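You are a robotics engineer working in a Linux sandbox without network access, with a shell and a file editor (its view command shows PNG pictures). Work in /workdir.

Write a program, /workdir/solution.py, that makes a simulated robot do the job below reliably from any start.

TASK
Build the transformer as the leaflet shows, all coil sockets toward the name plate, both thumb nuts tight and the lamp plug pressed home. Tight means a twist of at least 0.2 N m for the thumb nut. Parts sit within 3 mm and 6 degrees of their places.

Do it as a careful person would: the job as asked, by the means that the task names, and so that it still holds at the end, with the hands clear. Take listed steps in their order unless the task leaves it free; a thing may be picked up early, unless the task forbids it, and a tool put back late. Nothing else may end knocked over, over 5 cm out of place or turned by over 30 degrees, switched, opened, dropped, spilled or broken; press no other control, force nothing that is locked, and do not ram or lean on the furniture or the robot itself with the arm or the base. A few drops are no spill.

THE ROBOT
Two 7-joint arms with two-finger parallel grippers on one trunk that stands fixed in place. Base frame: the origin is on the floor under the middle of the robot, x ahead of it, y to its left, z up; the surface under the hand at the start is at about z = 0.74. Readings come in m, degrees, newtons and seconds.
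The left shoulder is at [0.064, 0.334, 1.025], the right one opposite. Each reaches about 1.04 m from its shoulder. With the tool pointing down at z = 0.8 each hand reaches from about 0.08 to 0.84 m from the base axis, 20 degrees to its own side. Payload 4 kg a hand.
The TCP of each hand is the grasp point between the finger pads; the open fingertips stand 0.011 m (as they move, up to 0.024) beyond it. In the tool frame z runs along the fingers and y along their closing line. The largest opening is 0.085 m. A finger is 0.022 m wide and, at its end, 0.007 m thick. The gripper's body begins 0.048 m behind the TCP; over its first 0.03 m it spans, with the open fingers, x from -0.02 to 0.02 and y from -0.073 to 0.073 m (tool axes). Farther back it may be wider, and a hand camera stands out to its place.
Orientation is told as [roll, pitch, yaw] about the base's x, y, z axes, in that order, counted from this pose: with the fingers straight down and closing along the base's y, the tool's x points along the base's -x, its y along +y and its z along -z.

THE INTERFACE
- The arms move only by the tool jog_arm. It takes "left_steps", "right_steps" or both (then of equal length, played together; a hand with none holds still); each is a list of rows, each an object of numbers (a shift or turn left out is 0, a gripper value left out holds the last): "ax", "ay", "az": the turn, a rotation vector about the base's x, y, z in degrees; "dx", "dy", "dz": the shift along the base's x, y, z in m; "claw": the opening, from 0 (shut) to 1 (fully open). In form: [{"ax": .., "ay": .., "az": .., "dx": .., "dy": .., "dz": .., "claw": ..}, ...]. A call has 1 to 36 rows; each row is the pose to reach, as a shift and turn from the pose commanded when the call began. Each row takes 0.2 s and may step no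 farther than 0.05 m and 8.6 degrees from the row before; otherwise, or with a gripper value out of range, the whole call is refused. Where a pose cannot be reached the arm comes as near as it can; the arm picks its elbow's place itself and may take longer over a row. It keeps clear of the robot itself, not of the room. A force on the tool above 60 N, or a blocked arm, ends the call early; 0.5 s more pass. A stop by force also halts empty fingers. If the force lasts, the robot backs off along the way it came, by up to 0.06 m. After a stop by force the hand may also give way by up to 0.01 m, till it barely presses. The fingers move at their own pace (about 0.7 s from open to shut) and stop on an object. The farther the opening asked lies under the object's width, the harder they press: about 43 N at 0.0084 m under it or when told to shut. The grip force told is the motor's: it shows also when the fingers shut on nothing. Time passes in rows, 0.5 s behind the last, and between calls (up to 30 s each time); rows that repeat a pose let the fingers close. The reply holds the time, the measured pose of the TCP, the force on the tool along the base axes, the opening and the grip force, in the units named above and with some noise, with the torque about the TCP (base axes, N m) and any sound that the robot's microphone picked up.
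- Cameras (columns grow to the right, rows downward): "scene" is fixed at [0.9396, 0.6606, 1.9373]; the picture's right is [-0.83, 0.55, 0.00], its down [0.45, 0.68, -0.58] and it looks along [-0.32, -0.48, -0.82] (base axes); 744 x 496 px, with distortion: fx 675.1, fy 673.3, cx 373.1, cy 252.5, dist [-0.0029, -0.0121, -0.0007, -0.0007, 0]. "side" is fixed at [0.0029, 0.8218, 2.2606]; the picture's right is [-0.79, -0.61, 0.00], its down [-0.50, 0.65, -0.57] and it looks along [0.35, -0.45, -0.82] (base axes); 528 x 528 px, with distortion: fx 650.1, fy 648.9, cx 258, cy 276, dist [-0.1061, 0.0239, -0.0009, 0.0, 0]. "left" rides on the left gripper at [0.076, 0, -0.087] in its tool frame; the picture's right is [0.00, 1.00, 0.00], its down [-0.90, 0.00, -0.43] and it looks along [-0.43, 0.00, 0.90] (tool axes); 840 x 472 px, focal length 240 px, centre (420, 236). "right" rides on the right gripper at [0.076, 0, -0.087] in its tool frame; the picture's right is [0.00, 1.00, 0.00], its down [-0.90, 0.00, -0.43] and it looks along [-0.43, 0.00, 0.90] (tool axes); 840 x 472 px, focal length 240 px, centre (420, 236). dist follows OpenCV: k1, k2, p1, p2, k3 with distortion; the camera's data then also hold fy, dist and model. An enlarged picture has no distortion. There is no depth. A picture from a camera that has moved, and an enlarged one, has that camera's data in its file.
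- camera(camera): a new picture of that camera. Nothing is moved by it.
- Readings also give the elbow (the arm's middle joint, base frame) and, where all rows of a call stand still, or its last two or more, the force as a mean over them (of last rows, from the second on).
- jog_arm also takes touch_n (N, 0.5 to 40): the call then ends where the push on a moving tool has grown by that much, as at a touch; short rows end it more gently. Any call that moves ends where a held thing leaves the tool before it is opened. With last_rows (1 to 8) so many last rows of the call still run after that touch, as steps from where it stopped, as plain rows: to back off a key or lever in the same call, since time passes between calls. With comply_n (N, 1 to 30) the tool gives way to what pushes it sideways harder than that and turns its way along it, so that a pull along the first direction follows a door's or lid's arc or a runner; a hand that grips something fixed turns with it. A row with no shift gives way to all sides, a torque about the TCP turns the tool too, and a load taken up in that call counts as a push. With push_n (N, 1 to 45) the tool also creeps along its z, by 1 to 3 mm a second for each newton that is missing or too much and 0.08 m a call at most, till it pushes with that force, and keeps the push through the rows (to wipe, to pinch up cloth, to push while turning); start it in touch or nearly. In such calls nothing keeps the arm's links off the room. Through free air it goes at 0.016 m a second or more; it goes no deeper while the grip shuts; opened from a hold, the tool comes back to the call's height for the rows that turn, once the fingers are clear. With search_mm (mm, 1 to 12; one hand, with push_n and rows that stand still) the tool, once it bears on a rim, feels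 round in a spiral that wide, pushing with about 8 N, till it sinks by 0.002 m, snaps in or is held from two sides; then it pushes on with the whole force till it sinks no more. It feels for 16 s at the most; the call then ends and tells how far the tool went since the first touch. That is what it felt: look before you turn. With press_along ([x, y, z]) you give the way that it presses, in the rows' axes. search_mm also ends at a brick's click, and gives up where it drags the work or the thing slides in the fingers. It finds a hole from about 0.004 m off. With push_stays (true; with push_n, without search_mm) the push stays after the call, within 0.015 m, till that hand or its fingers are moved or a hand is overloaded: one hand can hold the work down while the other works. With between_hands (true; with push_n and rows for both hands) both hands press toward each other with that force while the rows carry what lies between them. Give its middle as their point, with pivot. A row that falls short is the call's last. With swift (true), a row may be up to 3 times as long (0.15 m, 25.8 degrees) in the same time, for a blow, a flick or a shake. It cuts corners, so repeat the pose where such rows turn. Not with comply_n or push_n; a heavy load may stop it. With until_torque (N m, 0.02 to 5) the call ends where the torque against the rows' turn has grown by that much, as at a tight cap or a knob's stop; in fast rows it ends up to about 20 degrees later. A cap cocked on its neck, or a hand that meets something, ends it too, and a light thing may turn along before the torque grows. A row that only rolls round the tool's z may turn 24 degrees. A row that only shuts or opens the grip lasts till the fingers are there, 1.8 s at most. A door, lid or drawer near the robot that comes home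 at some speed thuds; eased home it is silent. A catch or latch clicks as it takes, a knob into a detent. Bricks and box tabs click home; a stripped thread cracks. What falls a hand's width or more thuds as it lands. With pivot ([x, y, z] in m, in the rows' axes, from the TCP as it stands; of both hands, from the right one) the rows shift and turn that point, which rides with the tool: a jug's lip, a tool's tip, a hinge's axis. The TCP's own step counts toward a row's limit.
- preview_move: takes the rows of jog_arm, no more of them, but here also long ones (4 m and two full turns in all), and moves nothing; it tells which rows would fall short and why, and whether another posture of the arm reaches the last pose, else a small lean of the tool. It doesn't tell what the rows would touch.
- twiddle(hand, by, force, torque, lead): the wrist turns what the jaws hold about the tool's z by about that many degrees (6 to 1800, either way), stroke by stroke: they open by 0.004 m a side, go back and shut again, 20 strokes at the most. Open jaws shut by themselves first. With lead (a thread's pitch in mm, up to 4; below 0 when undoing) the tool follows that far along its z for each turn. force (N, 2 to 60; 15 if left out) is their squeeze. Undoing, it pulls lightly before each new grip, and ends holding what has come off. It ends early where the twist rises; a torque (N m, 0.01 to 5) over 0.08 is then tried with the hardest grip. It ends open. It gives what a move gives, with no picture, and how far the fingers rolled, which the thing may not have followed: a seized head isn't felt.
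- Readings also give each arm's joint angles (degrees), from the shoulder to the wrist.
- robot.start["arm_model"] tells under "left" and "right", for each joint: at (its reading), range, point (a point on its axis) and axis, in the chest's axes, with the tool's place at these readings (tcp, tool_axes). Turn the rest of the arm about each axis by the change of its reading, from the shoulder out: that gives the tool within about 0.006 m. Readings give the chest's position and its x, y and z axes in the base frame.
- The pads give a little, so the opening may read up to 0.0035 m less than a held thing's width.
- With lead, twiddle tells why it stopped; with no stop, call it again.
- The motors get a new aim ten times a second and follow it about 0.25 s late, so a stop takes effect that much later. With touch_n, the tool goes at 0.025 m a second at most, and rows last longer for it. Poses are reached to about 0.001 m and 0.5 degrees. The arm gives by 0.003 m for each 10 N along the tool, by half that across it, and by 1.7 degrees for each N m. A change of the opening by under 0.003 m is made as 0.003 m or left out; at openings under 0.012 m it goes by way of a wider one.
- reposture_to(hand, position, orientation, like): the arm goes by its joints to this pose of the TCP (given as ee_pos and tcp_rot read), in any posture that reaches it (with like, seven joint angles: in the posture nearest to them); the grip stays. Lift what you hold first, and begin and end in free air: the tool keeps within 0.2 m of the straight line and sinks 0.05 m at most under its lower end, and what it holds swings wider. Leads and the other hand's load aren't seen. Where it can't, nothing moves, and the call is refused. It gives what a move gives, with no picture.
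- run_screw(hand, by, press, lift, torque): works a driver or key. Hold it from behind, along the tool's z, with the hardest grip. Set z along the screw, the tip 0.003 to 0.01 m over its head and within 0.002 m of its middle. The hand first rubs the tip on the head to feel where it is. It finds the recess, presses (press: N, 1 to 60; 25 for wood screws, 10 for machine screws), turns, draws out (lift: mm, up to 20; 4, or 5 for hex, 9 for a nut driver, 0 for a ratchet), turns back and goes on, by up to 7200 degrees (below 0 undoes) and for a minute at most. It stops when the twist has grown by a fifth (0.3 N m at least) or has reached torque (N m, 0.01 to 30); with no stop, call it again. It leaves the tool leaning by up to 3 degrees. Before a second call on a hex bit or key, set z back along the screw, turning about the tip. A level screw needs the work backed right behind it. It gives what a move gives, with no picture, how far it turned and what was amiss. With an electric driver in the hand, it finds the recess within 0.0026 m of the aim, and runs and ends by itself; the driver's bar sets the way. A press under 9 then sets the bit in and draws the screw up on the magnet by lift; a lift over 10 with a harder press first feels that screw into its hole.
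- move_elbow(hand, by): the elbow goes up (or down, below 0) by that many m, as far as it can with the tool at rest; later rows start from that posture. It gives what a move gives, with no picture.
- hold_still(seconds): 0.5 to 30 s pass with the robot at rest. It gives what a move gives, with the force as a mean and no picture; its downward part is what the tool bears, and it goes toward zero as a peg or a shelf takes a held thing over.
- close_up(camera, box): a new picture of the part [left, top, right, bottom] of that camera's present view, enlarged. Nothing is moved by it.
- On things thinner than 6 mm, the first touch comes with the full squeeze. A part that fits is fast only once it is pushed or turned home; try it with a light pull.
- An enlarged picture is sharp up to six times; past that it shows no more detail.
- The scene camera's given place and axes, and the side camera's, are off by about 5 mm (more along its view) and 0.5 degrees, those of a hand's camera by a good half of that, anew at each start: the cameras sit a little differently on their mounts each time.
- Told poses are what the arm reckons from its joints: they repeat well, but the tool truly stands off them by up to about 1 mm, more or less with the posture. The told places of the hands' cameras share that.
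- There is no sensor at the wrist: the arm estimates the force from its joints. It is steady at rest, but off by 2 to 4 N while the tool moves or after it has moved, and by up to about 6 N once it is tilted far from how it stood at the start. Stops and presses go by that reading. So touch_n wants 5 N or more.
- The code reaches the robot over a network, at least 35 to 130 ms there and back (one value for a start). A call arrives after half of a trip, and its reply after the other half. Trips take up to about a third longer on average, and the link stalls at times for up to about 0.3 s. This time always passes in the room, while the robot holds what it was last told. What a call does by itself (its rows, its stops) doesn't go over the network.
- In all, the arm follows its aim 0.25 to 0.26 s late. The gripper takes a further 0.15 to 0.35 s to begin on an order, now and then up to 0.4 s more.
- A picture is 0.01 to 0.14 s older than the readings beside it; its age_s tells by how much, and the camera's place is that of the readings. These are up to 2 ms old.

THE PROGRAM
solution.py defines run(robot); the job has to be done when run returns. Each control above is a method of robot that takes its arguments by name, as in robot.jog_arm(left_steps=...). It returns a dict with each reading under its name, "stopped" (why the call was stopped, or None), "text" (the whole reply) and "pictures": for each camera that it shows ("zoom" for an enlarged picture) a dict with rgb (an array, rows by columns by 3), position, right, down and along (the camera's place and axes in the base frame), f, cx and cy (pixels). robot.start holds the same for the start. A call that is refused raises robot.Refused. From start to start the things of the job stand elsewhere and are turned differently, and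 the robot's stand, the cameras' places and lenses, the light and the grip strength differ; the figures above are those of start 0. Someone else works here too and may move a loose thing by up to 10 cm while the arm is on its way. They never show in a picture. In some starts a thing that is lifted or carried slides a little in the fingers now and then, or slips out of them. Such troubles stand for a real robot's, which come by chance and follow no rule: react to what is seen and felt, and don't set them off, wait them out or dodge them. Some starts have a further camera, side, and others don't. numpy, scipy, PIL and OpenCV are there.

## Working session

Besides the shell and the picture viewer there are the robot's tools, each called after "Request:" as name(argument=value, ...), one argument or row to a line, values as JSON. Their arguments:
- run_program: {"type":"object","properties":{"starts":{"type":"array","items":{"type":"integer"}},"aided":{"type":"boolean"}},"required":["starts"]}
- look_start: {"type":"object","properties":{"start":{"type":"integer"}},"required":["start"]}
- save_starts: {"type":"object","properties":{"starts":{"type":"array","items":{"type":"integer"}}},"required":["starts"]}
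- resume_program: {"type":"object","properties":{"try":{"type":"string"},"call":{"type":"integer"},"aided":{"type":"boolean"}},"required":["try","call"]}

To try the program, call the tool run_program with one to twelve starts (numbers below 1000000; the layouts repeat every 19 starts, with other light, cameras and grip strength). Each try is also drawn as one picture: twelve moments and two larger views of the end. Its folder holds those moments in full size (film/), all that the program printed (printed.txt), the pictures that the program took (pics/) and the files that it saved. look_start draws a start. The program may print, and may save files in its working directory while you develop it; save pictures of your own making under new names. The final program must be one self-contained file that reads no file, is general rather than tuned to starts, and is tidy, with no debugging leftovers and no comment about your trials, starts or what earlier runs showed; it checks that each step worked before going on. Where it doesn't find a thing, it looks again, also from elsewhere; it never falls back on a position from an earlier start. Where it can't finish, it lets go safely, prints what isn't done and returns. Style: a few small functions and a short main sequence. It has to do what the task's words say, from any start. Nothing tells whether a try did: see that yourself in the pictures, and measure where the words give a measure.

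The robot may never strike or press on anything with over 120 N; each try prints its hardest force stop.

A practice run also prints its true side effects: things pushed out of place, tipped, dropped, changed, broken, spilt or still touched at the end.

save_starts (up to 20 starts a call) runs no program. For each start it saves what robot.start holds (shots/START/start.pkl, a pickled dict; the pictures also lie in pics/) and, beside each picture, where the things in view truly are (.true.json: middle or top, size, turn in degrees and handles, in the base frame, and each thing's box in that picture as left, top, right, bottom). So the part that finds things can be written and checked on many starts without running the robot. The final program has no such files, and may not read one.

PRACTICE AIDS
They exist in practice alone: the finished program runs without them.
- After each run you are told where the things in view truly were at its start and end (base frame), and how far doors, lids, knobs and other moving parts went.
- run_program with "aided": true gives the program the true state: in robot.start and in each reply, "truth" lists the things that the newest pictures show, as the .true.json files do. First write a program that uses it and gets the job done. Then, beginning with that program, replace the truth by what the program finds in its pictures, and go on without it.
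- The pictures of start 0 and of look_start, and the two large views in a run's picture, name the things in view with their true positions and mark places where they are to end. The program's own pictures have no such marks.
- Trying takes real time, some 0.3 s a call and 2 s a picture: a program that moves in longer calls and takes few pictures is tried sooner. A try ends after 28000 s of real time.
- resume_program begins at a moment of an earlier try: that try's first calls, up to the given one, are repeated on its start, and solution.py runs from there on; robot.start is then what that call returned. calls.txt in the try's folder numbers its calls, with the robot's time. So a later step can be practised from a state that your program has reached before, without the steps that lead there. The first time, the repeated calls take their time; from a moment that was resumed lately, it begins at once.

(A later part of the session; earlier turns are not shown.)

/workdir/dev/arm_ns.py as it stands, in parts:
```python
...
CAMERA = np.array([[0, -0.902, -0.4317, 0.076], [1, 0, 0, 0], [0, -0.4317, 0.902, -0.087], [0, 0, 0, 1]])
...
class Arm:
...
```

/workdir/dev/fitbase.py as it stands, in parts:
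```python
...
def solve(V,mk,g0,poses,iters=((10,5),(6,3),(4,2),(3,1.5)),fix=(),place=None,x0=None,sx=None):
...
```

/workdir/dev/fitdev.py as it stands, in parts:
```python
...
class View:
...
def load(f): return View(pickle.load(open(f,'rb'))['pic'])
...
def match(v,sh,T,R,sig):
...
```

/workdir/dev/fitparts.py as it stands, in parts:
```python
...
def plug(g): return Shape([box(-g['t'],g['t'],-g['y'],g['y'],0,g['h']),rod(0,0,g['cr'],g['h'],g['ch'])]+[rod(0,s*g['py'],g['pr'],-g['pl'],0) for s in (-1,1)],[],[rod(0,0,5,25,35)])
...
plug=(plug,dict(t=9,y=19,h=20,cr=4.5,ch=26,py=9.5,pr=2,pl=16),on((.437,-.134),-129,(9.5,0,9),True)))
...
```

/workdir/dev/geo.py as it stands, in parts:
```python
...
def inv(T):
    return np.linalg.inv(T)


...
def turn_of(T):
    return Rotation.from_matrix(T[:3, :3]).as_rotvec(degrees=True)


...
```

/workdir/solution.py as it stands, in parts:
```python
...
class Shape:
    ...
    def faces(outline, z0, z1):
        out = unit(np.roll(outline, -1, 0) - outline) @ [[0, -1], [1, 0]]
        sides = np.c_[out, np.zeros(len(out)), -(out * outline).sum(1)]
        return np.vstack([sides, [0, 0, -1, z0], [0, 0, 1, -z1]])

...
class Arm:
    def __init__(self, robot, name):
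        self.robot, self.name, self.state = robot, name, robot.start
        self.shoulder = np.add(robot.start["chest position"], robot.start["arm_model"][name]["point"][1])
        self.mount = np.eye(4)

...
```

View /tmp/a.png

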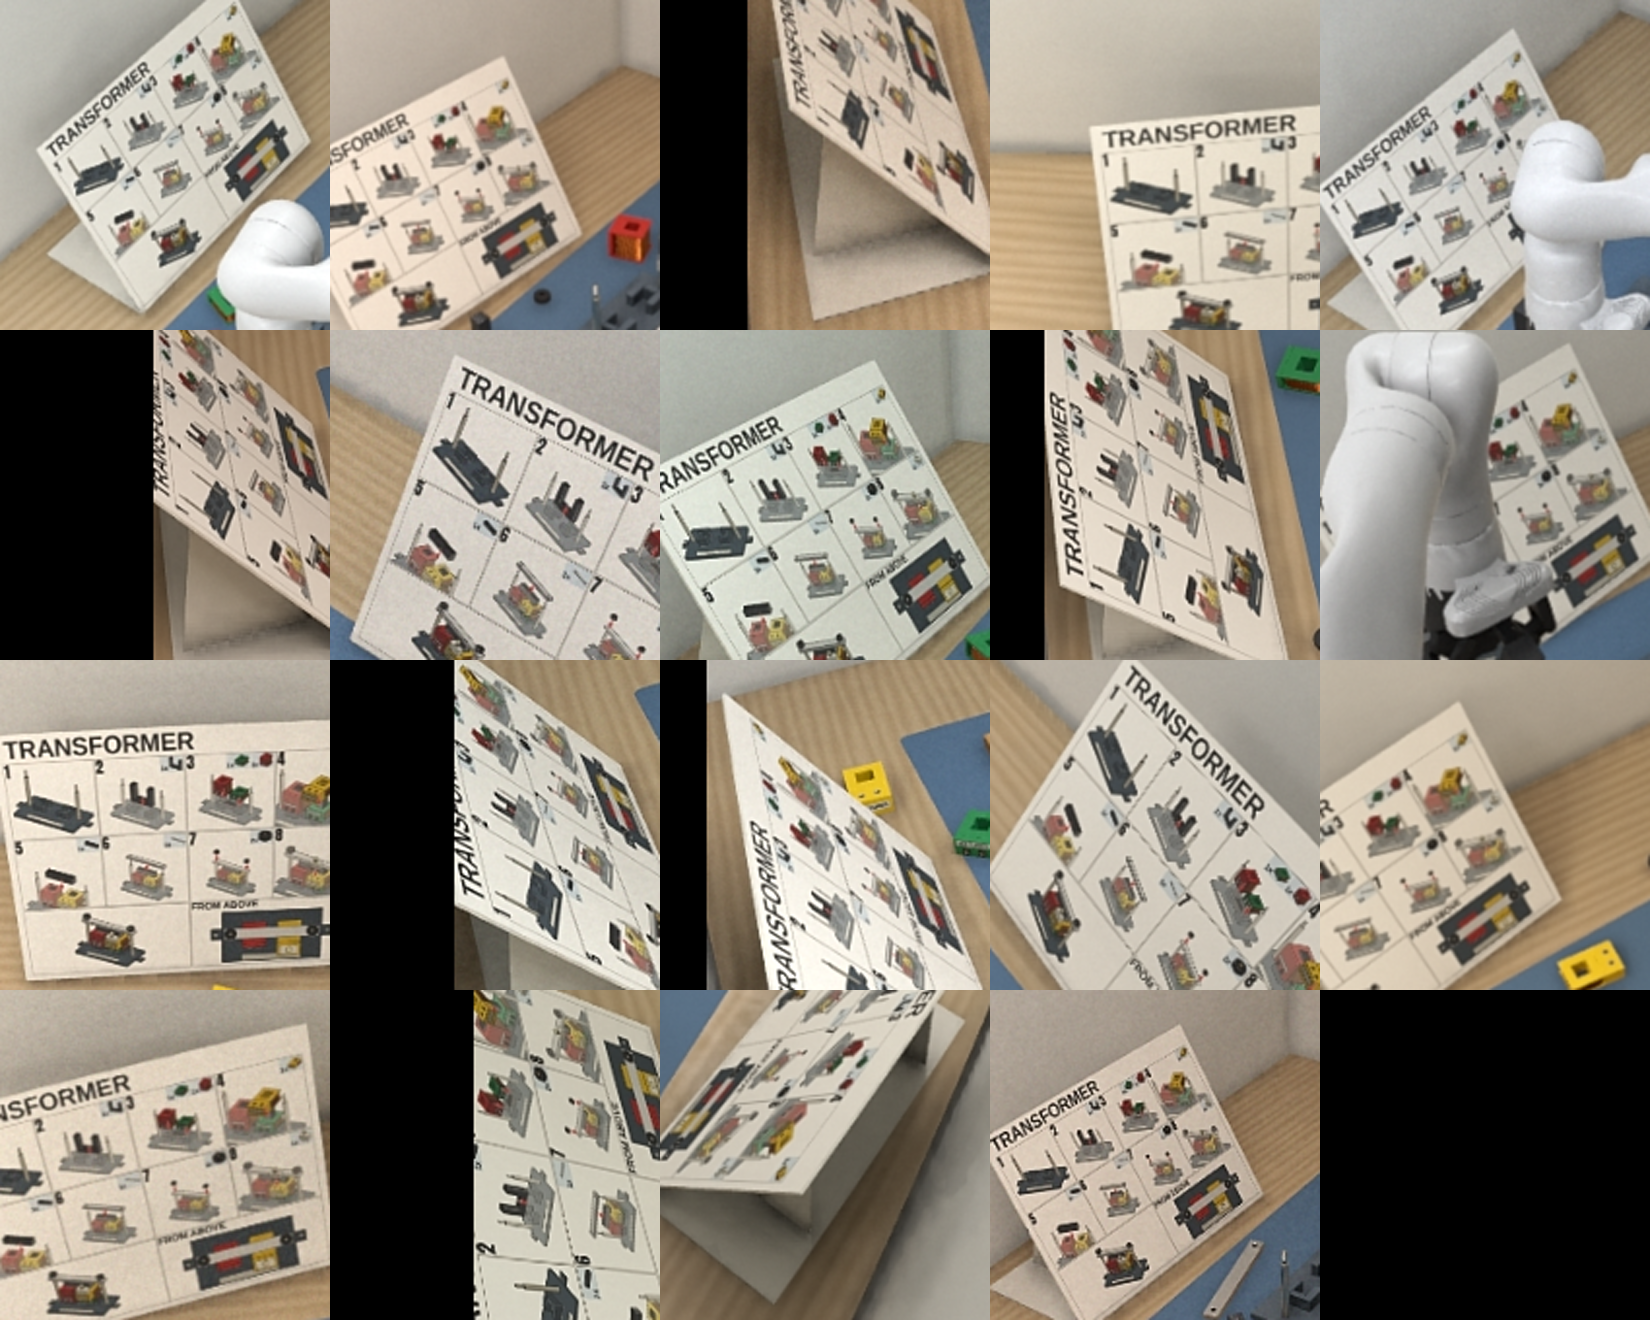

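```bash
cd /workdir/dev; cat > chk2.py <<'E'
from fitdev import *
from arm_ns import *
s=pickle.load(open(f'/workdir/shots/0/start.pkl','rb'))
class Rb: start=s
for h in ('right','left'):
    a=Arm(Rb,h); T=inv(a.pose)@View(s['pictures'][h]).told; print('start',np.r_[T[:3,3]*1000,turn_of(inv(CAMERA)@T)])
    for i in range(11):
        d=pickle.load(open(f'/workdir/runs/005_start0/{h[0]}{i}.pkl','rb')); a.state=d['r']
        T=inv(a.pose)@View(d['pic']).told; print(np.r_[T[:3,3]*1000,turn_of(inv(CAMERA)@T)],d['r'][h+'_tcp_rot'])
E
python3 chk2.py
```

```text
start [ 76.75  -0.23 -86.73   0.01  -0.06  -0.05]
[ 76.75  -0.35 -86.83   0.11  -0.07  -0.01] [0.1, -0.1, 0.0]
[ 76.5   -0.45 -86.7    0.02  -0.05  -0.03] [0.1, 0.0, 0.0]
[ 76.9   -0.22 -86.53   0.03   0.02   0.  ] [-0.3, 0.2, 0.1]
[ 76.65  -0.35 -86.73   0.09  -0.04   0.03] [0.1, -0.1, 0.0]
[ 76.7   -0.18 -86.6   -0.01  -0.03  -0.07] [0.1, 0.0, -0.1]
[ 76.65  -0.23 -87.04   0.04  -0.08  -0.01] [-0.1, -20.1, -0.1]
[ 75.8    0.03 -86.64   0.07   0.05   0.03] [0.0, 0.2, -179.6]
[ 75.9    0.47 -86.34   0.09   0.06  -0.02] [0.0, 0.2, 179.9]
[ 76.85   0.15 -86.73   0.11  -0.03  -0.03] [0.1, -0.1, 90.0]
[ 76.4   -0.24 -86.84   0.06   0.02   0.04] [-0.2, -0.4, -90.4]
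[ 75.98  -0.2  -86.53   0.06   0.05   0.01] [-0.3, -19.9, -89.8]
start [ 77.3    0.57 -86.7   -0.    -0.03   0.01]
[ 77.25   0.35 -86.93   0.05   0.    -0.02] [0.1, -0.1, -0.3]
[ 77.15   0.27 -86.6    0.02  -0.04  -0.02] [-0.2, 0.3, 0.2]
[ 76.95   0.39 -86.93   0.09  -0.02   0.03] [0.1, -0.1, 0.1]
[ 77.2    0.39 -86.97   0.08  -0.     0.  ] [0.0, -0.2, -0.3]
[ 76.91   0.33 -86.83   0.06  -0.04   0.  ] [-0.2, 0.2, -0.2]
[ 77.18   0.47 -87.05   0.03   0.02  -0.04] [0.1, -20.0, 0.4]
[ 75.45  -0.47 -86.77   0.12   0.08   0.01] [0.1, 0.1, 179.6]
[ 75.45  -0.34 -86.93   0.15  -0.02   0.01] [0.0, -0.1, -179.8]
[ 76.15   0.83 -86.77   0.07  -0.05  -0.03] [-0.2, 0.1, 90.1]
[ 76.64  -0.67 -87.14   0.12   0.05   0.02] [0.2, -0.1, -90.5]
[ 75.93   0.87 -86.4    0.09   0.02  -0.03] [-0.1, -19.9, 89.9]
```

```bash
mkdir -p /workdir/src; cd /workdir
cat > src/1_geometry.py <<'E'
"""Builds the demountable transformer: core, three coils, yoke, clamp bar, two thumb nuts, lamp plug.

Things are found by colour in wide pictures of the hand cameras and measured by fitting their edges in
enlarged ones. Poses are 4x4 matrices in m, angles are in degrees, shapes are given in mm.
"""
from collections import namedtuple
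from functools import lru_cache

import cv2
import numpy as np
from scipy.ndimage import maximum_filter1d, uniform_filter1d
from scipy.spatial.transform import Rotation

MM = 0.001
X, Y, Z = np.eye(3)


class Setback(Exception):
    """A step did not work out; it may be tried again."""


# ---------------------------------------------------------------- geometry

def frame(at=(0, 0, 0), turn=(0, 0, 0)):
    """A pose from a place and a rotation vector."""
    pose = np.eye(4)
    pose[:3, :3] = cv2.Rodrigues(np.radians(np.asarray(turn, float)))[0]
    pose[:3, 3] = at
    return pose


def inv(pose):
    return np.linalg.inv(pose)


def carry(pose, points):
    return np.asarray(points) @ pose[:3, :3].T + pose[:3, 3]


def raised(pose, by):
    return frame(by * Z) @ pose


def nudged(pose, by):
    """The pose shifted (mm) and turned about its own origin, both along the outer axes."""
    return frame(pose[:3, 3] + by[:3] * MM, by[3:6]) @ frame(-pose[:3, 3]) @ pose


def turn_of(pose):
    return Rotation.from_matrix(pose[:3, :3]).as_rotvec(degrees=True)


def apart(a, b):
    """Distance and angle between two poses."""
    return np.linalg.norm(a[:3, 3] - b[:3, 3]), np.linalg.norm(turn_of(inv(a) @ b))


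def unit(v):
    return v / np.maximum(np.linalg.norm(v, axis=-1, keepdims=True), 1e-12)


def wrap(angle):
    return (angle + 180) % 360 - 180


def heading(v):
    return np.degrees(np.arctan2(v[1], v[0]))


def box(x0, x1, y0, y1, z0, z1):
    """An upright prism: its outline counter-clockwise, its foot and its top."""
    (x0, x1), (y0, y1) = sorted((x0, x1)), sorted((y0, y1))
    return np.array([(x0, y0), (x1, y0), (x1, y1), (x0, y1)]) * MM, z0 * MM, z1 * MM


def rod(x, y, radius, z0, z1):
    angles = np.linspace(0, 2 * np.pi, 20, endpoint=False)
    return np.c_[x + radius * np.cos(angles), y + radius * np.sin(angles)] * MM, z0 * MM, z1 * MM


def prism_planes(outline, z0, z1):
    out = unit(np.roll(outline, -1, 0) - outline) @ [[0, -1], [1, 0]]
    return np.vstack([np.c_[out, np.zeros(len(out)), -(out * outline).sum(1)], [0, 0, -1, z0], [0, 0, 1, -z1]])


def prism_edges(outline, z0, z1, pitch):
    """Points along the edges of a prism, their directions, and the normals of their two faces."""
    normals, rows = prism_planes(outline, z0, z1)[:-2, :3], []
    for i, (corner, after) in enumerate(zip(outline, np.roll(outline, -1, 0))):
        lines = [((*corner, z1), (*after, z1), Z)]
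        if z1 > z0:
            lines += [((*corner, z0), (*after, z0), -Z), ((*corner, z0), (*corner, z1), normals[i - 1])]
        for a, b, other in lines:
            way = np.subtract(b, a)
            count = max(1, round(np.linalg.norm(way) / pitch))
            rows += [(a + way * (k + 0.5) / count, unit(way), normals[i], other) for k in range(count)]
    return np.array(rows).transpose(1, 0, 2)


class Shape:
    """Upright prisms: solids with crisp edges, flat marks on them, and bulk whose edges are too vague to fit.

    grain is the width (mm) of a pattern on its faces that must not be taken for edges.
    """

    def __init__(self, solids, marks=(), bulk=(), grain=0.4, pitch=1.5 * MM):
        prisms, self.grain = [*solids, *bulk], grain
        planes = [prism_planes(*prism) for prism in prisms]
        self.planes, self.firsts = np.vstack(planes), np.cumsum([0] + [len(p) for p in planes[:-1]])
        self.hulls = [np.array([(*c, z) for c in outline for z in (z0, z1)]) for outline, z0, z1 in prisms]
        self.skin = np.vstack(self.hulls + [prism_edges(*prism, 5 * MM)[0] for prism in prisms if len(prism[0]) < 9]
                              + [np.linspace(h[0::2].mean(0), h[1::2].mean(0), 20) for h in self.hulls])
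        self.low, self.high = self.skin.min(0), self.skin.max(0)
        self.middle, self.radius = (self.low + self.high) / 2, np.linalg.norm(self.high - self.low) / 2
        edges = [self.exposed(prism_edges(*prism, pitch)) for prism in solids]
        edges += [prism_edges(*mark, pitch) for mark in marks]
        self.points, self.tangents, self.side_a, self.side_b = np.hstack([np.zeros((4, 0, 3))] + edges)

    def exposed(self, edges):
        """Drops the edge points that lie flush with another prism or inside it."""
        points, _, a, b = edges
        filled = sum(self.distance(points + 0.2 * MM * side) < 0 for side in (a - b, b - a, a + b))
        return edges[:, (filled % 2 == 0) | ((a * b).sum(1) > 0.5) & (filled < 3)]

    def distance(self, points):
        heights = points @ self.planes[:, :3].T + self.planes[:, 3]
        return np.maximum.reduceat(heights, self.firsts, axis=1).min(1)

    def hides(self, points, eye):
        """Which points have this shape between them and the eye."""
        heights = points @ self.planes[:, :3].T + self.planes[:, 3] + 0.05 * MM
        slopes = (eye - points) @ self.planes[:, :3].T + 1e-12
        enter = np.maximum.reduceat(np.where(slopes < 0, -heights / slopes, 0), self.firsts, axis=1)
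        leave = np.minimum.reduceat(np.where(slopes > 0, -heights / slopes, 1), self.firsts, axis=1)
        return (np.maximum(enter, 0) < leave).any(1)

    def seen_from(self, eye):
        """The edge points in view; of a round wall only its outline counts."""
        rays = eye - self.points
        round_wall = (self.side_a * self.side_b).sum(1) > 0.5
        seen = ~round_wall | ((rays * self.side_a).sum(1) * (rays * self.side_b).sum(1) < 0)
        seen[seen] = ~self.hides(self.points[seen], eye)
        return seen


def clearance(shape, pose, things, enough=0.03):
    """How near a shape comes to any of the things (shape, pose), counted up to enough."""
    least = enough
    for other, place in things:
        for a, b, between in ((shape, other, inv(place) @ pose), (other, shape, inv(pose) @ place)):
            points = carry(between, a.skin)
            points = points[((points > b.low - least) & (points < b.high + least)).all(1)]
            if len(points):
                least = min(least, b.distance(points).min())
    return least
E
cat > src/2_kit.py <<'E'


# ---------------------------------------------------------------- the kit
# The base's origin is on the table between its studs, with the name plate toward -x. A part's axes
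# are the base's when it is built in.

Kind = namedtuple("Kind", "shape colour rests twins pinches", defaults=((), ()))
Step = namedtuple("Step", "kind seat slide host")
BOTH = (-1, 1)
LEVEL, HALF_TURN = frame(), frame(turn=180 * Z)


def pinch(x, y, z, axis, width):
    """Where the jaws can take a part: the middle between them, their closing line and their opening."""
    return np.array([x, y, z]) * MM, axis, width * MM


def coil(colour, height, front, marks=()):
    shape = Shape([box(-24, 24, -24, 24, z, z + 2.3) for z in (0, height - 2.3)] + [box(-front, -24, -24, 24, 0, height)],
                  [box(-10.75, 10.75, -10.75, 10.75, height, height), *marks], [box(-24, 21, -21, 21, 2.3, height - 2.3)])
    pinches = [pinch(12 - front / 2, 0, height / 2, X, 24 + front), pinch(-38 if marks else 0, 0, height / 2, Y, 48)]
    return Kind(shape, colour, [LEVEL], [LEVEL], pinches)


def base_shape():
    solids, marks = [box(-61, 47, -99, 99, 0, 12)], [box(-60, -45.7, -60, 60, 12.2, 12.2)]
    for s in BOTH:
        solids += [box(t * 12.2, t * 22.8, s * 20.1, s * 55.7, 12, 32) for t in BOTH]
        solids += [box(-10.4, 10.4, s * 45.4, s * 55.7, 12, 32), rod(0, s * 82, 5.4, 12, 104), rod(0, s * 82, 2.85, 104, 125)]
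        marks += [rod(0, s * 112, 4.5, 7.7, 7.7)]
    return Shape(solids, marks, [box(-12, 12, -123, 123, 0, 4)], pitch=2 * MM)


BASE = Kind(base_shape(), "grey", [LEVEL])
HOLDER = Kind(Shape([box(-20, 20, -30, 30, 0, 20)]), "tan", [LEVEL], [LEVEL, HALF_TURN])
LEAFLET = Shape([], bulk=[box(0.6 * z, 165, -152, 152, z, z + 15) for z in range(0, 270, 15)])
CORE = Kind(Shape([box(-10, 10, -45, 45, 0, 20)] + [box(-10, 10, s * 25, s * 45, 20, 72) for s in BOTH], grain=1.3),
            "dark", [LEVEL], [LEVEL, HALF_TURN], [pinch(0, 0, 10, X, 20)])
RED, GREEN = coil("red", 48, 31), coil("green", 24, 31)
YELLOW = coil("yellow", 24, 52, [rod(-40, s * 9.5, 4.3, 24.3, 24.3) for s in BOTH])
YOKE = Kind(Shape([box(-10, 10, -45, 45, 0, 20)], grain=1.3), "dark", [LEVEL], [LEVEL, HALF_TURN], [pinch(0, 0, 10, X, 20)])
BAR = Kind(Shape([box(-11, 11, -95, 95, 0, 10)], [rod(0, s * 82, 3.85, 10, 10) for s in BOTH]),
           "light", [LEVEL], [LEVEL, HALF_TURN], [pinch(0, 0, 5, X, 22)])
NUT = Kind(Shape([rod(0, 0, 12.4, 4.2, 14)], [rod(0, 0, 3.4, 14, 14)], [rod(0, 0, 8, 0, 4.2)]), "dark", [LEVEL],
           [frame(turn=angle * Z) for angle in range(0, 360, 20)],
           [pinch(0, 0, 9, frame(turn=angle * Z)[:3, 0], 26) for angle in range(0, 180, 20)])
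PLUG = Kind(Shape([box(-8.7, 8.7, -18.9, 18.9, 0, 20)] + [rod(0, s * 9.5, 1.9, -14.5, 0) for s in BOTH],
                  bulk=[rod(0, 0, 5.5, 20, 35)]),
            "light", [frame(turn=-90 * Y)], [LEVEL, HALF_TURN], [pinch(0, 0, 10, Y, 38)])

# In the leaflet's order: each part's seat (mm from the base's origin), how far it slides home, and what guides it.
STEPS = {
    "core": Step(CORE, (0, 0, 12), 20, "base"),
    "red coil": Step(RED, (0, 35, 32), 52, "core"),
    "green coil": Step(GREEN, (0, -35, 32), 52, "core"),
    "yellow coil": Step(YELLOW, (0, -35, 56), 28, "core"),
    "yoke": Step(YOKE, (0, 0, 84), 0, "base"),
    "clamp bar": Step(BAR, (0, 0, 104), 22, "base"),
    "left nut": Step(NUT, (0, 82, 114), 12, "base"),
    "right nut": Step(NUT, (0, -82, 114), 12, "base"),
    "lamp plug": Step(PLUG, (-40, -35, 80), 15, "yellow coil"),
}


def seat_of(name):
    return frame(np.array(STEPS[name].seat) * MM)


def lying(shape, rest, at, yaw):
    """The pose of a shape that rests on the table with its middle over a point of it."""
    centred = frame(turn=yaw * Z) @ rest @ frame(-shape.middle)
    return frame(at - carry(centred, shape.skin)[:, 2].min() * Z) @ centred


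# ---------------------------------------------------------------- the hand, in its tool frame

OPEN = 0.085
DOWN = frame(turn=180 * Y)
CAMERA = frame((0.07635, 0, -0.08675), -25.55 * Y) @ frame(turn=90 * Z)
PAD_AXES = frame(turn=90 * X)
PAD_OUTLINE = np.array([(-11, -26.3), (11, -26.3), (11, 7), (9.8, 9.8), (7, 11), (-7, 11), (-9.8, 9.8), (-11, 7)]) * MM
PADS = Shape([(PAD_OUTLINE, 42.65 * MM, 49.25 * MM), (PAD_OUTLINE, -49.25 * MM, -42.65 * MM)], pitch=MM)


def tool(at, yaw=0.0, pitch=0.0):
    """A pose of the hand: fingers down, pitched about their closing line, then turned about the upright."""
    return frame(at, yaw * Z) @ frame(turn=pitch * Y) @ DOWN


def fingertip(gap):
    """How far the fingertips stand beyond the TCP; they swing forward as they close."""
    return np.sqrt(0.0575**2 - (gap / 2 - 0.0055)**2) - 0.033


@lru_cache(None)
def hand_shape(gap_mm):
    tip, half = fingertip(gap_mm * MM) / MM, gap_mm / 2
    bulk = [box(-20, 20, -73, 73, -100, -48), box(-41, 41, -41, 41, -300, -100), box(-61, -30, -18, 18, -136, -88),
            box(40, 108, -16, 16, -135, -88), box(40, 92, -46, 46, -190, -140)]
    for s in BOTH:
        bulk += [box(-7, 7, s * half, s * (half + 7), tip - 4, tip), box(-11, 11, s * half, s * (half + 7), tip - 40, tip - 3),
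                 box(-8, 8, s * (half + 6), s * (half + 15), tip - 42, tip - 6),
                 box(-17, 17, s * half, s * (half + 32), tip - 55, tip - 38),
                 box(-20, 20, s * min(half, 12), s * max(half + 32, 56), -50, tip - 53)]
    return Shape([], bulk=bulk)


def hand(gap):
    return hand_shape(round(min(gap, OPEN) / MM))
E
cat > src/3_vision.py <<'E'


# ---------------------------------------------------------------- measuring by edges

Sight = namedtuple("Sight", "view shape place covers")
TICK = 0.1


def camera_pose(picture):
    pose = frame(picture["position"])
    pose[:3, :3] = Rotation.from_matrix(np.c_[picture["right"], picture["down"], picture["along"]]).as_matrix()
    return pose


class View:
    """A picture of a hand's camera, with the true pose of that camera and of the hand."""

    def __init__(self, picture, mount, gap):
        self.rgb, self.f = np.asarray(picture["rgb"], np.float32), picture["f"]
        self.centre = np.array([picture["cx"], picture["cy"]]) - 0.5
        self.hand = camera_pose(picture) @ inv(CAMERA)
        self.pose = self.hand @ mount
        self.fingers = (hand(gap), self.hand)
        shade = cv2.GaussianBlur(np.log(self.rgb + 25), (0, 0), 0.8)
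        self.tone = 2 * shade - shade.mean(2, keepdims=True)

    def pixels(self, points):
        local = carry(inv(self.pose), points)
        return self.f * local[..., :2] / np.maximum(local[..., 2:], 0.01) + self.centre

    def on_level(self, pixels, z):
        """Where the rays through these pixels meet a level plane."""
        rays = np.concatenate([(pixels - self.centre) / self.f, np.ones_like(pixels[..., :1])], -1) @ self.pose[:3, :3].T
        return self.pose[:3, 3] + rays * (z - self.pose[2, 3]) / np.minimum(rays[..., 2:], -1e-3)


def trace(sight, x, reach):
    """For each edge point in view: how it moves across its edge with x (mm), and the picture's edges around it."""
    view, shape, place, covers = sight
    pose, eye = place(x), view.pose[:3, 3]
    seen = np.flatnonzero(shape.seen_from(carry(inv(pose), eye)))
    for cover, at in covers:
        seen = seen[~cover.hides(carry(inv(at) @ pose, shape.points[seen]), carry(inv(at), eye))]
    spots = view.pixels(carry(pose, shape.points[seen]))
    inside = ((spots > 4) & (spots < np.array(view.rgb.shape[1::-1]) - 5)).all(1)
    points, tangents, spots = shape.points[seen[inside]], shape.tangents[seen[inside]], spots[inside]
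    ticks = np.arange(-reach, reach + TICK / 2, TICK)
    if not len(points):
        return np.zeros((0, len(x))), np.zeros((0, len(ticks)))
    along = unit(view.pixels(carry(pose, points + 0.1 * MM * tangents)) - spots)
    across, scale = along @ [[0, -1], [1, 0]], view.f * MM / carry(inv(view.pose) @ pose, points)[:, 2:]
    slopes = np.array([((view.pixels(carry(place(x + 0.01 * e), points)) - spots) * across / scale).sum(1) / 0.01
                       for e in np.eye(len(x))]).T
    width = round(max(shape.grain, 1.5 / np.median(scale)) / TICK)
    offsets = (np.arange(len(ticks) + 2 * width - 1) - width + 0.5) * TICK - reach
    lines = spots[:, None] + (across * scale)[:, None] * offsets[:, None]
    profiles = sum(cv2.remap(view.tone, (lines + aside * (along * scale)[:, None]).astype(np.float32), None,
                             cv2.INTER_LINEAR, borderMode=cv2.BORDER_REPLICATE) for aside in (-0.5, 0, 0.5)) / 3
    sums = np.pad(np.cumsum(profiles, 1), ((0, 0), (1, 0), (0, 0)))
    steps = np.linalg.norm(sums[:, 2 * width:] - 2 * sums[:, width:-width] + sums[:, :-2 * width], axis=2) / width
    peaks = steps == maximum_filter1d(steps, 2 * (width // 2) + 1, axis=1)
    peaks[:, [0, -1]] = False
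    return slopes, peaks * steps**2 / (steps**2 + 0.15**2)


def gather(sights, x, reach):
    slopes, ridges = zip(*(trace(sight, x, reach) for sight in sights))
    return np.vstack(slopes), np.vstack(ridges)


def search(sights, x, spread):
    """The x near the given one that puts most edge points on edges of the pictures."""
    reach = 12
    slopes, ridges = gather(sights, x, reach)
    if len(slopes) < 20:
        return x
    keep = slice(None, None, 1 + len(slopes) // 350)
    slopes, ridges, random = slopes[keep], ridges[keep], np.random.default_rng(0)
    blur = int(np.clip(np.median(np.linalg.norm(slopes * spread, axis=1)) / 8, 0.2, 0.6) / TICK) * 2 + 1
    ridges = np.pad(uniform_filter1d(maximum_filter1d(ridges, blur, axis=1), blur, axis=1), ((0, 0), (1, 1)))
    tries = random.normal(size=(4000, len(x))) * spread
    for scatter in (0.25, 0.1, 0.04, 0):
        ticks = np.clip(np.rint((tries @ slopes.T + reach) / TICK).astype(int) + 1, 0, ridges.shape[1] - 1)
        scores = ridges[np.arange(len(slopes)), ticks].mean(1) - 0.003 * ((tries / spread)**2).sum(1)
        best = tries[np.argsort(-scores)[:40]]
        tries = np.vstack([best, np.repeat(best, 25, 0) + random.normal(size=(1000, len(x))) * spread * scatter])
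    return x + best[0]


def settle(sights, x, spread, slacks=(0.6, 0.4, 0.25, 0.2)):
    """Pulls the edge points onto the nearest edges; gives x and the share of the points that lie on one."""
    for slack in slacks:
        reach = round(3 * slack, 1)
        slopes, ridges = gather(sights, x, reach)
        if len(slopes) < 20:
            return x, 0.0
        ticks = np.arange(ridges.shape[1]) * TICK - reach
        pulls = ridges * np.exp(-0.5 * (ticks / slack)**2)
        weights = pulls.max(1) * 30 * len(sights) / len(slopes) / 0.1**2
        x = x + np.linalg.solve(slopes.T * weights @ slopes + np.diag(1 / spread**2),
                                slopes.T @ (weights * ticks[pulls.argmax(1)]) - x / spread**2)
    return x, ridges[:, abs(ticks) < 0.35].max(1).mean()


def fit(sights, spread):
    """Finds the x that lays the shapes' edges on the pictures', starting from 0 with this spread."""
    spread = np.asarray(spread, float)
    x = search(sights, np.zeros(len(spread)), spread)
    return settle(sights, search(sights, x, np.minimum(spread, spread / 4 + 0.2)), spread)


def fit_pose(view, shape, pose, spread, covers=()):
    """Fits one shape, free to shift (mm) along the base's axes and to turn about them by about this spread."""
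    def place(x):
        return nudged(pose @ frame(shape.middle), x) @ frame(-shape.middle)

    x, quality = fit([Sight(view, shape, place, [view.fingers, *covers])], spread)
    return place(x), quality


# ---------------------------------------------------------------- finding by colour

def silhouette(view, things, corner=(0, 0), size=None):
    mask = np.zeros(view.rgb.shape[:2] if size is None else size, np.uint8)
    for shape, pose in things:
        for hull in shape.hulls:
            points = carry(pose, hull)
            if carry(inv(view.pose), points)[:, 2].min() > 0.01:
                outline = cv2.convexHull(np.rint((view.pixels(points) - corner) * 16).astype(np.int32))
                cv2.fillConvexPoly(mask, outline, 1, shift=4)
    return mask


def grown(mask, pixels):
    return cv2.dilate(mask.astype(np.uint8), np.ones((2 * pixels + 1,) * 2, np.uint8)) > 0


def table_points(view, z):
    return view.on_level(np.dstack(np.indices(view.rgb.shape[:2], dtype=float)[::-1]), z)


def colour_masks(view, area):
    """Sorts the pixels of an area by colour; midway between the blue mat and the wood counts as neutral."""
    shade = np.log(cv2.GaussianBlur(view.rgb, (0, 0), 0.7) + 3)
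    table = shade[area & (abs(shade @ [-0.5, 1, -0.5]) < 0.15)]
    warmth = table @ [1, 0, -1]
    cold, warm = np.percentile(warmth, [5, 85])
    shade -= (np.median(table[warmth < cold + 0.15], 0) + np.median(table[abs(warmth - warm) < 0.15], 0)) / 2
    warmth, green, light = shade @ [1, 0, -1], shade @ [-0.5, 1, -0.5], shade.mean(2)
    neutral, copper = (warmth > -0.25) & (warmth < 0.22) & (abs(green) < 0.15), (warmth > 0.95) & (green < 0.15)
    masks = {"red": (warmth > 0.4) & (green < -0.2), "green": (warmth < 0.3) & (green > 0.2),
             "yellow": (warmth > 0.6) & (green > 0.2), "light": neutral & (light > 0.12),
             "tan": (warmth > 0.58) & (warmth < 1.1) & (abs(green - 0.06) < 0.1) & (light > -0.6),
             "grey": (warmth > -0.3) & (warmth < 0.22) & (abs(green) < 0.15),
             "dark": neutral & (light < 0.05) | (light < -0.55) & (abs(warmth - 0.25) < 0.5) & (abs(green) < 0.15)}
    for colour in ("red", "green", "yellow"):
        masks[colour] |= copper & grown(masks[colour], 12)
    return {colour: cv2.morphologyEx((mask & area).astype(np.uint8), cv2.MORPH_OPEN, np.ones((3, 3)))
            for colour, mask in masks.items()}


def match_outline(view, mask, blob, shape, pose):
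    """Slides a shape's silhouette over a blob; gives how well it is filled and ringed by other colours, and where."""
    middle = carry(pose, shape.middle)
    spots = view.pixels(carry(pose, np.vstack(shape.hulls)))
    corner = np.floor(spots.min(0)) - 5
    size = (np.ceil(spots.max(0)) + 6 - corner).astype(int)
    inner = silhouette(view, [(shape, pose)], corner, size[::-1]) > 0
    inner &= ~grown(~inner, 1) | (np.indices(inner.shape).sum(0) % 2 == 0)
    ring = grown(inner, 4) & ~grown(inner, 1)
    low = blob[:2] - size // 2
    window = cv2.getRectSubPix(mask, tuple((blob[2:4] + size).tolist()), tuple((low + (blob[2:4] + size - 1) / 2).tolist()))
    _, score, _, best = cv2.minMaxLoc(cv2.matchTemplate(window, np.float32(inner / inner.sum() - ring / ring.sum()), cv2.TM_CCORR))
    return score, frame(view.on_level(view.pixels(middle) + low + best - corner, middle[2]) - middle) @ pose


def spot(view, mask, kind, table):
    """The poses (score, pose) at which a thing of this kind would explain a blob of its colour."""
    shape, found = kind.shape, []
    _, _, blobs, centres = cv2.connectedComponentsWithStats(mask)
    mask = np.pad(mask[1:-1, 1:-1], 1).astype(np.float32)
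    yaws = np.arange(0, 360 / max(1, len(kind.twins)), 7.5 if len(kind.twins) < 3 else 90)
    for blob, centre in zip(blobs[1:], centres[1:]):
        for rest in kind.rests:
            at = view.on_level(centre, lying(shape, rest, table * Z, 0)[2] @ [*shape.middle, 1]) * [1, 1, 0] + table * Z
            if 0.3 < blob[4] / max(1, silhouette(view, [(shape, lying(shape, rest, at, 0))]).sum()) < 8:
                found.append(max((match_outline(view, mask, blob, shape, lying(shape, rest, at, yaw)) for yaw in yaws),
                                 key=lambda match: match[0]))
    return found
E
cat > src/4_arm.py <<'E'


# ---------------------------------------------------------------- the arms

UPPER_ARM, FOREARM, WRIST = 0.421, 0.314, 0.3095
SPAN = UPPER_ARM + FOREARM - 0.006


class Arm:
    def __init__(self, robot, name, side):
        self.robot, self.name, self.side, self.state = robot, name, side, robot.start
        self.shoulder = np.add(robot.start["chest position"], robot.start["arm_model"][name]["point"][1])
        self.bias = (camera_pose(robot.start["pictures"][name]) @ inv(CAMERA))[:3, 3] - self.read("ee_pos")
        self.mount = CAMERA
        self.base = None  # the transformer's base as this arm reckons it
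        self.home = tool((0.3, 0.5 * side, 1.05), 180)

    def read(self, key):
        return np.array(self.state[f"{self.name}_{key}"], float)

    @property
    def pose(self):
        turn = Rotation.from_euler("xyz", self.read("tcp_rot"), degrees=True).as_rotvec(degrees=True)
        return frame(self.read("ee_pos") + self.bias, turn) @ DOWN

    @property
    def gap(self):
        return float(self.read("finger_gap"))

    def to_wrist(self, pose):
        return carry(pose, -WRIST * Z) - self.shoulder

    def posture(self, pose):
        """The joint angles for a pose, with the elbow up."""
        line = self.to_wrist(pose)
        span = np.clip(np.linalg.norm(line), 0.2, SPAN)
        elbow = np.arccos((span**2 - UPPER_ARM**2 - FOREARM**2) / (2 * UPPER_ARM * FOREARM))
        lift, elbow = np.degrees([np.arccos(unit(line)[2]) - np.arcsin(FOREARM * np.sin(elbow) / span), elbow])
        wrist = inv(frame(turn=heading(line) * Z) @ frame(turn=(lift + elbow) * Y)) @ pose
        roll, bend, spin = heading(wrist[:2, 2]), np.degrees(np.arccos(wrist[2, 2])), -heading(wrist[2, :2])
        return np.array([-self.side * heading(line), lift, 0, elbow, self.side * roll, bend, self.side * spin])

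    def reaches(self, pose):
        roll, bend, spin = abs(self.posture(pose)[4:])
        return 0.28 < np.linalg.norm(self.to_wrist(pose)) < SPAN and roll < 110 and 15 < bend < 112 and spin < 168

    def drawn_in(self, pose):
        """The pose, moved level toward the shoulder as far as needed to be within reach."""
        line = self.to_wrist(pose)
        excess = np.linalg.norm(line[:2]) - np.sqrt(SPAN**2 - line[2]**2)
        return frame(-max(excess, 0) * unit(line * [1, 1, 0])) @ pose

    def line(self, start, goal, step=0.04):
        """Poses on the straight way to the goal, turning the way round that the wrist can take."""
        ends = []
        for pose in (start, goal):
            yaw, outward = heading(pose[:, 1]) - 90, heading(self.to_wrist(pose))
            lean = turn_of(inv(tool(pose[:3, 3], yaw)) @ pose)
            ends.append(np.r_[pose[:3, 3], outward + wrap(yaw + 180 - outward) - 180, lean])
        change = ends[1] - ends[0]
        if abs(wrap(change[3])) < 20:
            change[3] = wrap(change[3])
        count = int(max(np.linalg.norm(change[:3]) / step, np.linalg.norm(change[3:]) / 7.5)) + 1
        between = ends[0] + np.outer(np.arange(1, count + 1) / count, change)
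        return [tool(p[:3], p[3]) @ frame(turn=p[4:]) for p in between]

    def arch(self, start, goal, height):
        """Poses up to a height, across and down to the goal."""
        corners = [start] + [raised(pose, max(0, height - pose[2, 3])) for pose in (start, goal)] + [goal]
        return [self.drawn_in(pose) for a, b in zip(corners, corners[1:]) for pose in self.line(a, b, 0.03)]

    def call(self, control, **arguments):
        self.state = getattr(self.robot, control)(**arguments)
        return self.state["stopped"]

    def play(self, poses, gap=None, **options):
        """Plays poses as rows; tells why the robot stopped, if it did."""
        for first in range(0, len(poses), 22):
            start, rows = poses[first - 1] if first else self.pose, []
            for pose in poses[first:first + 22]:
                move = np.r_[pose[:3, 3] - start[:3, 3], turn_of(pose @ inv(start))]
                rows.append(dict(zip(("dx", "dy", "dz", "ax", "ay", "az"), move.tolist())))
                if gap is not None:
                    rows[-1]["claw"] = float(np.clip(gap / OPEN, 0, 1))
            if self.call("jog_arm", **{self.name + "_steps": rows}, **options):
                break
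        return self.state["stopped"]

    def follow(self, poses, gap=None):
        """Goes through free air and makes sure that it got there."""
        stopped = self.play(poses + poses[-1:] * 3, gap)
        distance, angle = apart(self.pose, poses[-1])
        if stopped or distance > 0.006 or angle > 2.5:
            raise Setback(f"the {self.name} hand didn't get through: {stopped or 'it fell short'}")

    def go(self, goal, step=0.03):
        self.follow(self.line(self.pose, goal, step))

    def set_gap(self, gap):
        self.play([self.pose] * 4, gap)

    def straighten(self):
        """Takes the elbow-up posture again where the arm has drifted from it."""
        pose = self.pose
        if abs(self.read("joint angles") - self.posture(pose)).max() > 45:
            angles = Rotation.from_matrix((pose @ DOWN)[:3, :3]).as_euler("xyz", degrees=True)
            self.call("reposture_to", hand=self.name, position=self.read("ee_pos").tolist(),
                      orientation=angles.tolist(), like=self.posture(pose).tolist())

    def look(self, points=None):
        """A picture of this hand's camera, enlarged on these points if there are any."""
        if points is None:
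            return View(self.robot.camera(camera=self.name)["pictures"][self.name], self.mount, self.gap)
        wide, local = self.robot.start["pictures"][self.name], carry(inv(self.pose @ self.mount), points)
        size = np.array(wide["rgb"].shape[1::-1])
        spots = np.clip(wide["f"] * local[:, :2] / np.maximum(local[:, 2:], 0.01) + [wide["cx"], wide["cy"]], 0, size)
        half = size / 2 * np.clip(((np.ptp(spots, axis=0) + 30) / size).max(), 1 / 6, 0.8)
        middle = np.clip((spots.min(0) + spots.max(0)) / 2, half, size - half)
        reply = self.robot.close_up(camera=self.name, box=[int(edge) for edge in (*middle - half, *middle + half)])
        return View(reply["pictures"]["zoom"], self.mount, self.gap)
E
cat > dev/build.sh <<'E'
#!/bin/bash
cd /workdir; cat src/*.py > solution.py; cp solution.py dev/sol.py
for f in "$@"; do cat dev/$f.py >> solution.py; done
python3 -c "import ast;ast.parse(open('solution.py').read())"
E
chmod +x dev/build.sh
cat > dev/t_survey.py <<'E'
import pickle
def run(robot):
    L,R=Arm(robot,'left',1),Arm(robot,'right',-1)
    out=[]
    def trav(a,T):
        a.follow(a.arch(a.pose,T,1.0)); a.straighten()
    trav(L,L.home)
    for a in (R,L):
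        for T in (tool((0.46,0.17*a.side,1.05),180),tool((0.66,0.17*a.side,1.03),180,15)):
            trav(a,T); p=robot.camera(camera=a.name)['pictures'][a.name]; out.append(('survey',a.name,p))
        for box_ in ([290,230,550,376],):
            p=robot.close_up(camera=a.name,box=box_)['pictures']['zoom']; out.append(('pads',a.name,p))
        trav(a,a.home)
    pickle.dump(out,open('views.pkl','wb'))
E
dev/build.sh t_survey; cd dev; python3 -c "
import time;t=time.time()
from sol import *
print(time.time()-t,CAMERA, len(BASE.shape.points),len(BASE.shape.skin),len(hand(.05).skin))
import pickle
M=[]
for i in range(19):
    s=pickle.load(open(f'/workdir/shots/{i}/start.pkl','rb'))
    class Rb: start=s
    for c in ('left','right'): M.append(turn_of(inv(Arm(Rb,c,1).pose@CAMERA)@camera_pose(s['pictures'][c])))
print(np.mean(M,0))
"
```

```text
0.5171709060668945 [[ 5.52443834e-17 -9.02209249e-01 -4.31298587e-01  7.63500000e-02]
 [ 1.00000000e+00  6.12323400e-17  0.00000000e+00  0.00000000e+00]
 [ 2.64094217e-17 -4.31298587e-01  9.02209249e-01 -8.67500000e-02]
 [ 0.00000000e+00  0.00000000e+00  0.00000000e+00  1.00000000e+00]] 3915 1228 1784
[ 0.06238934  0.02674443 -0.02216285]
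```

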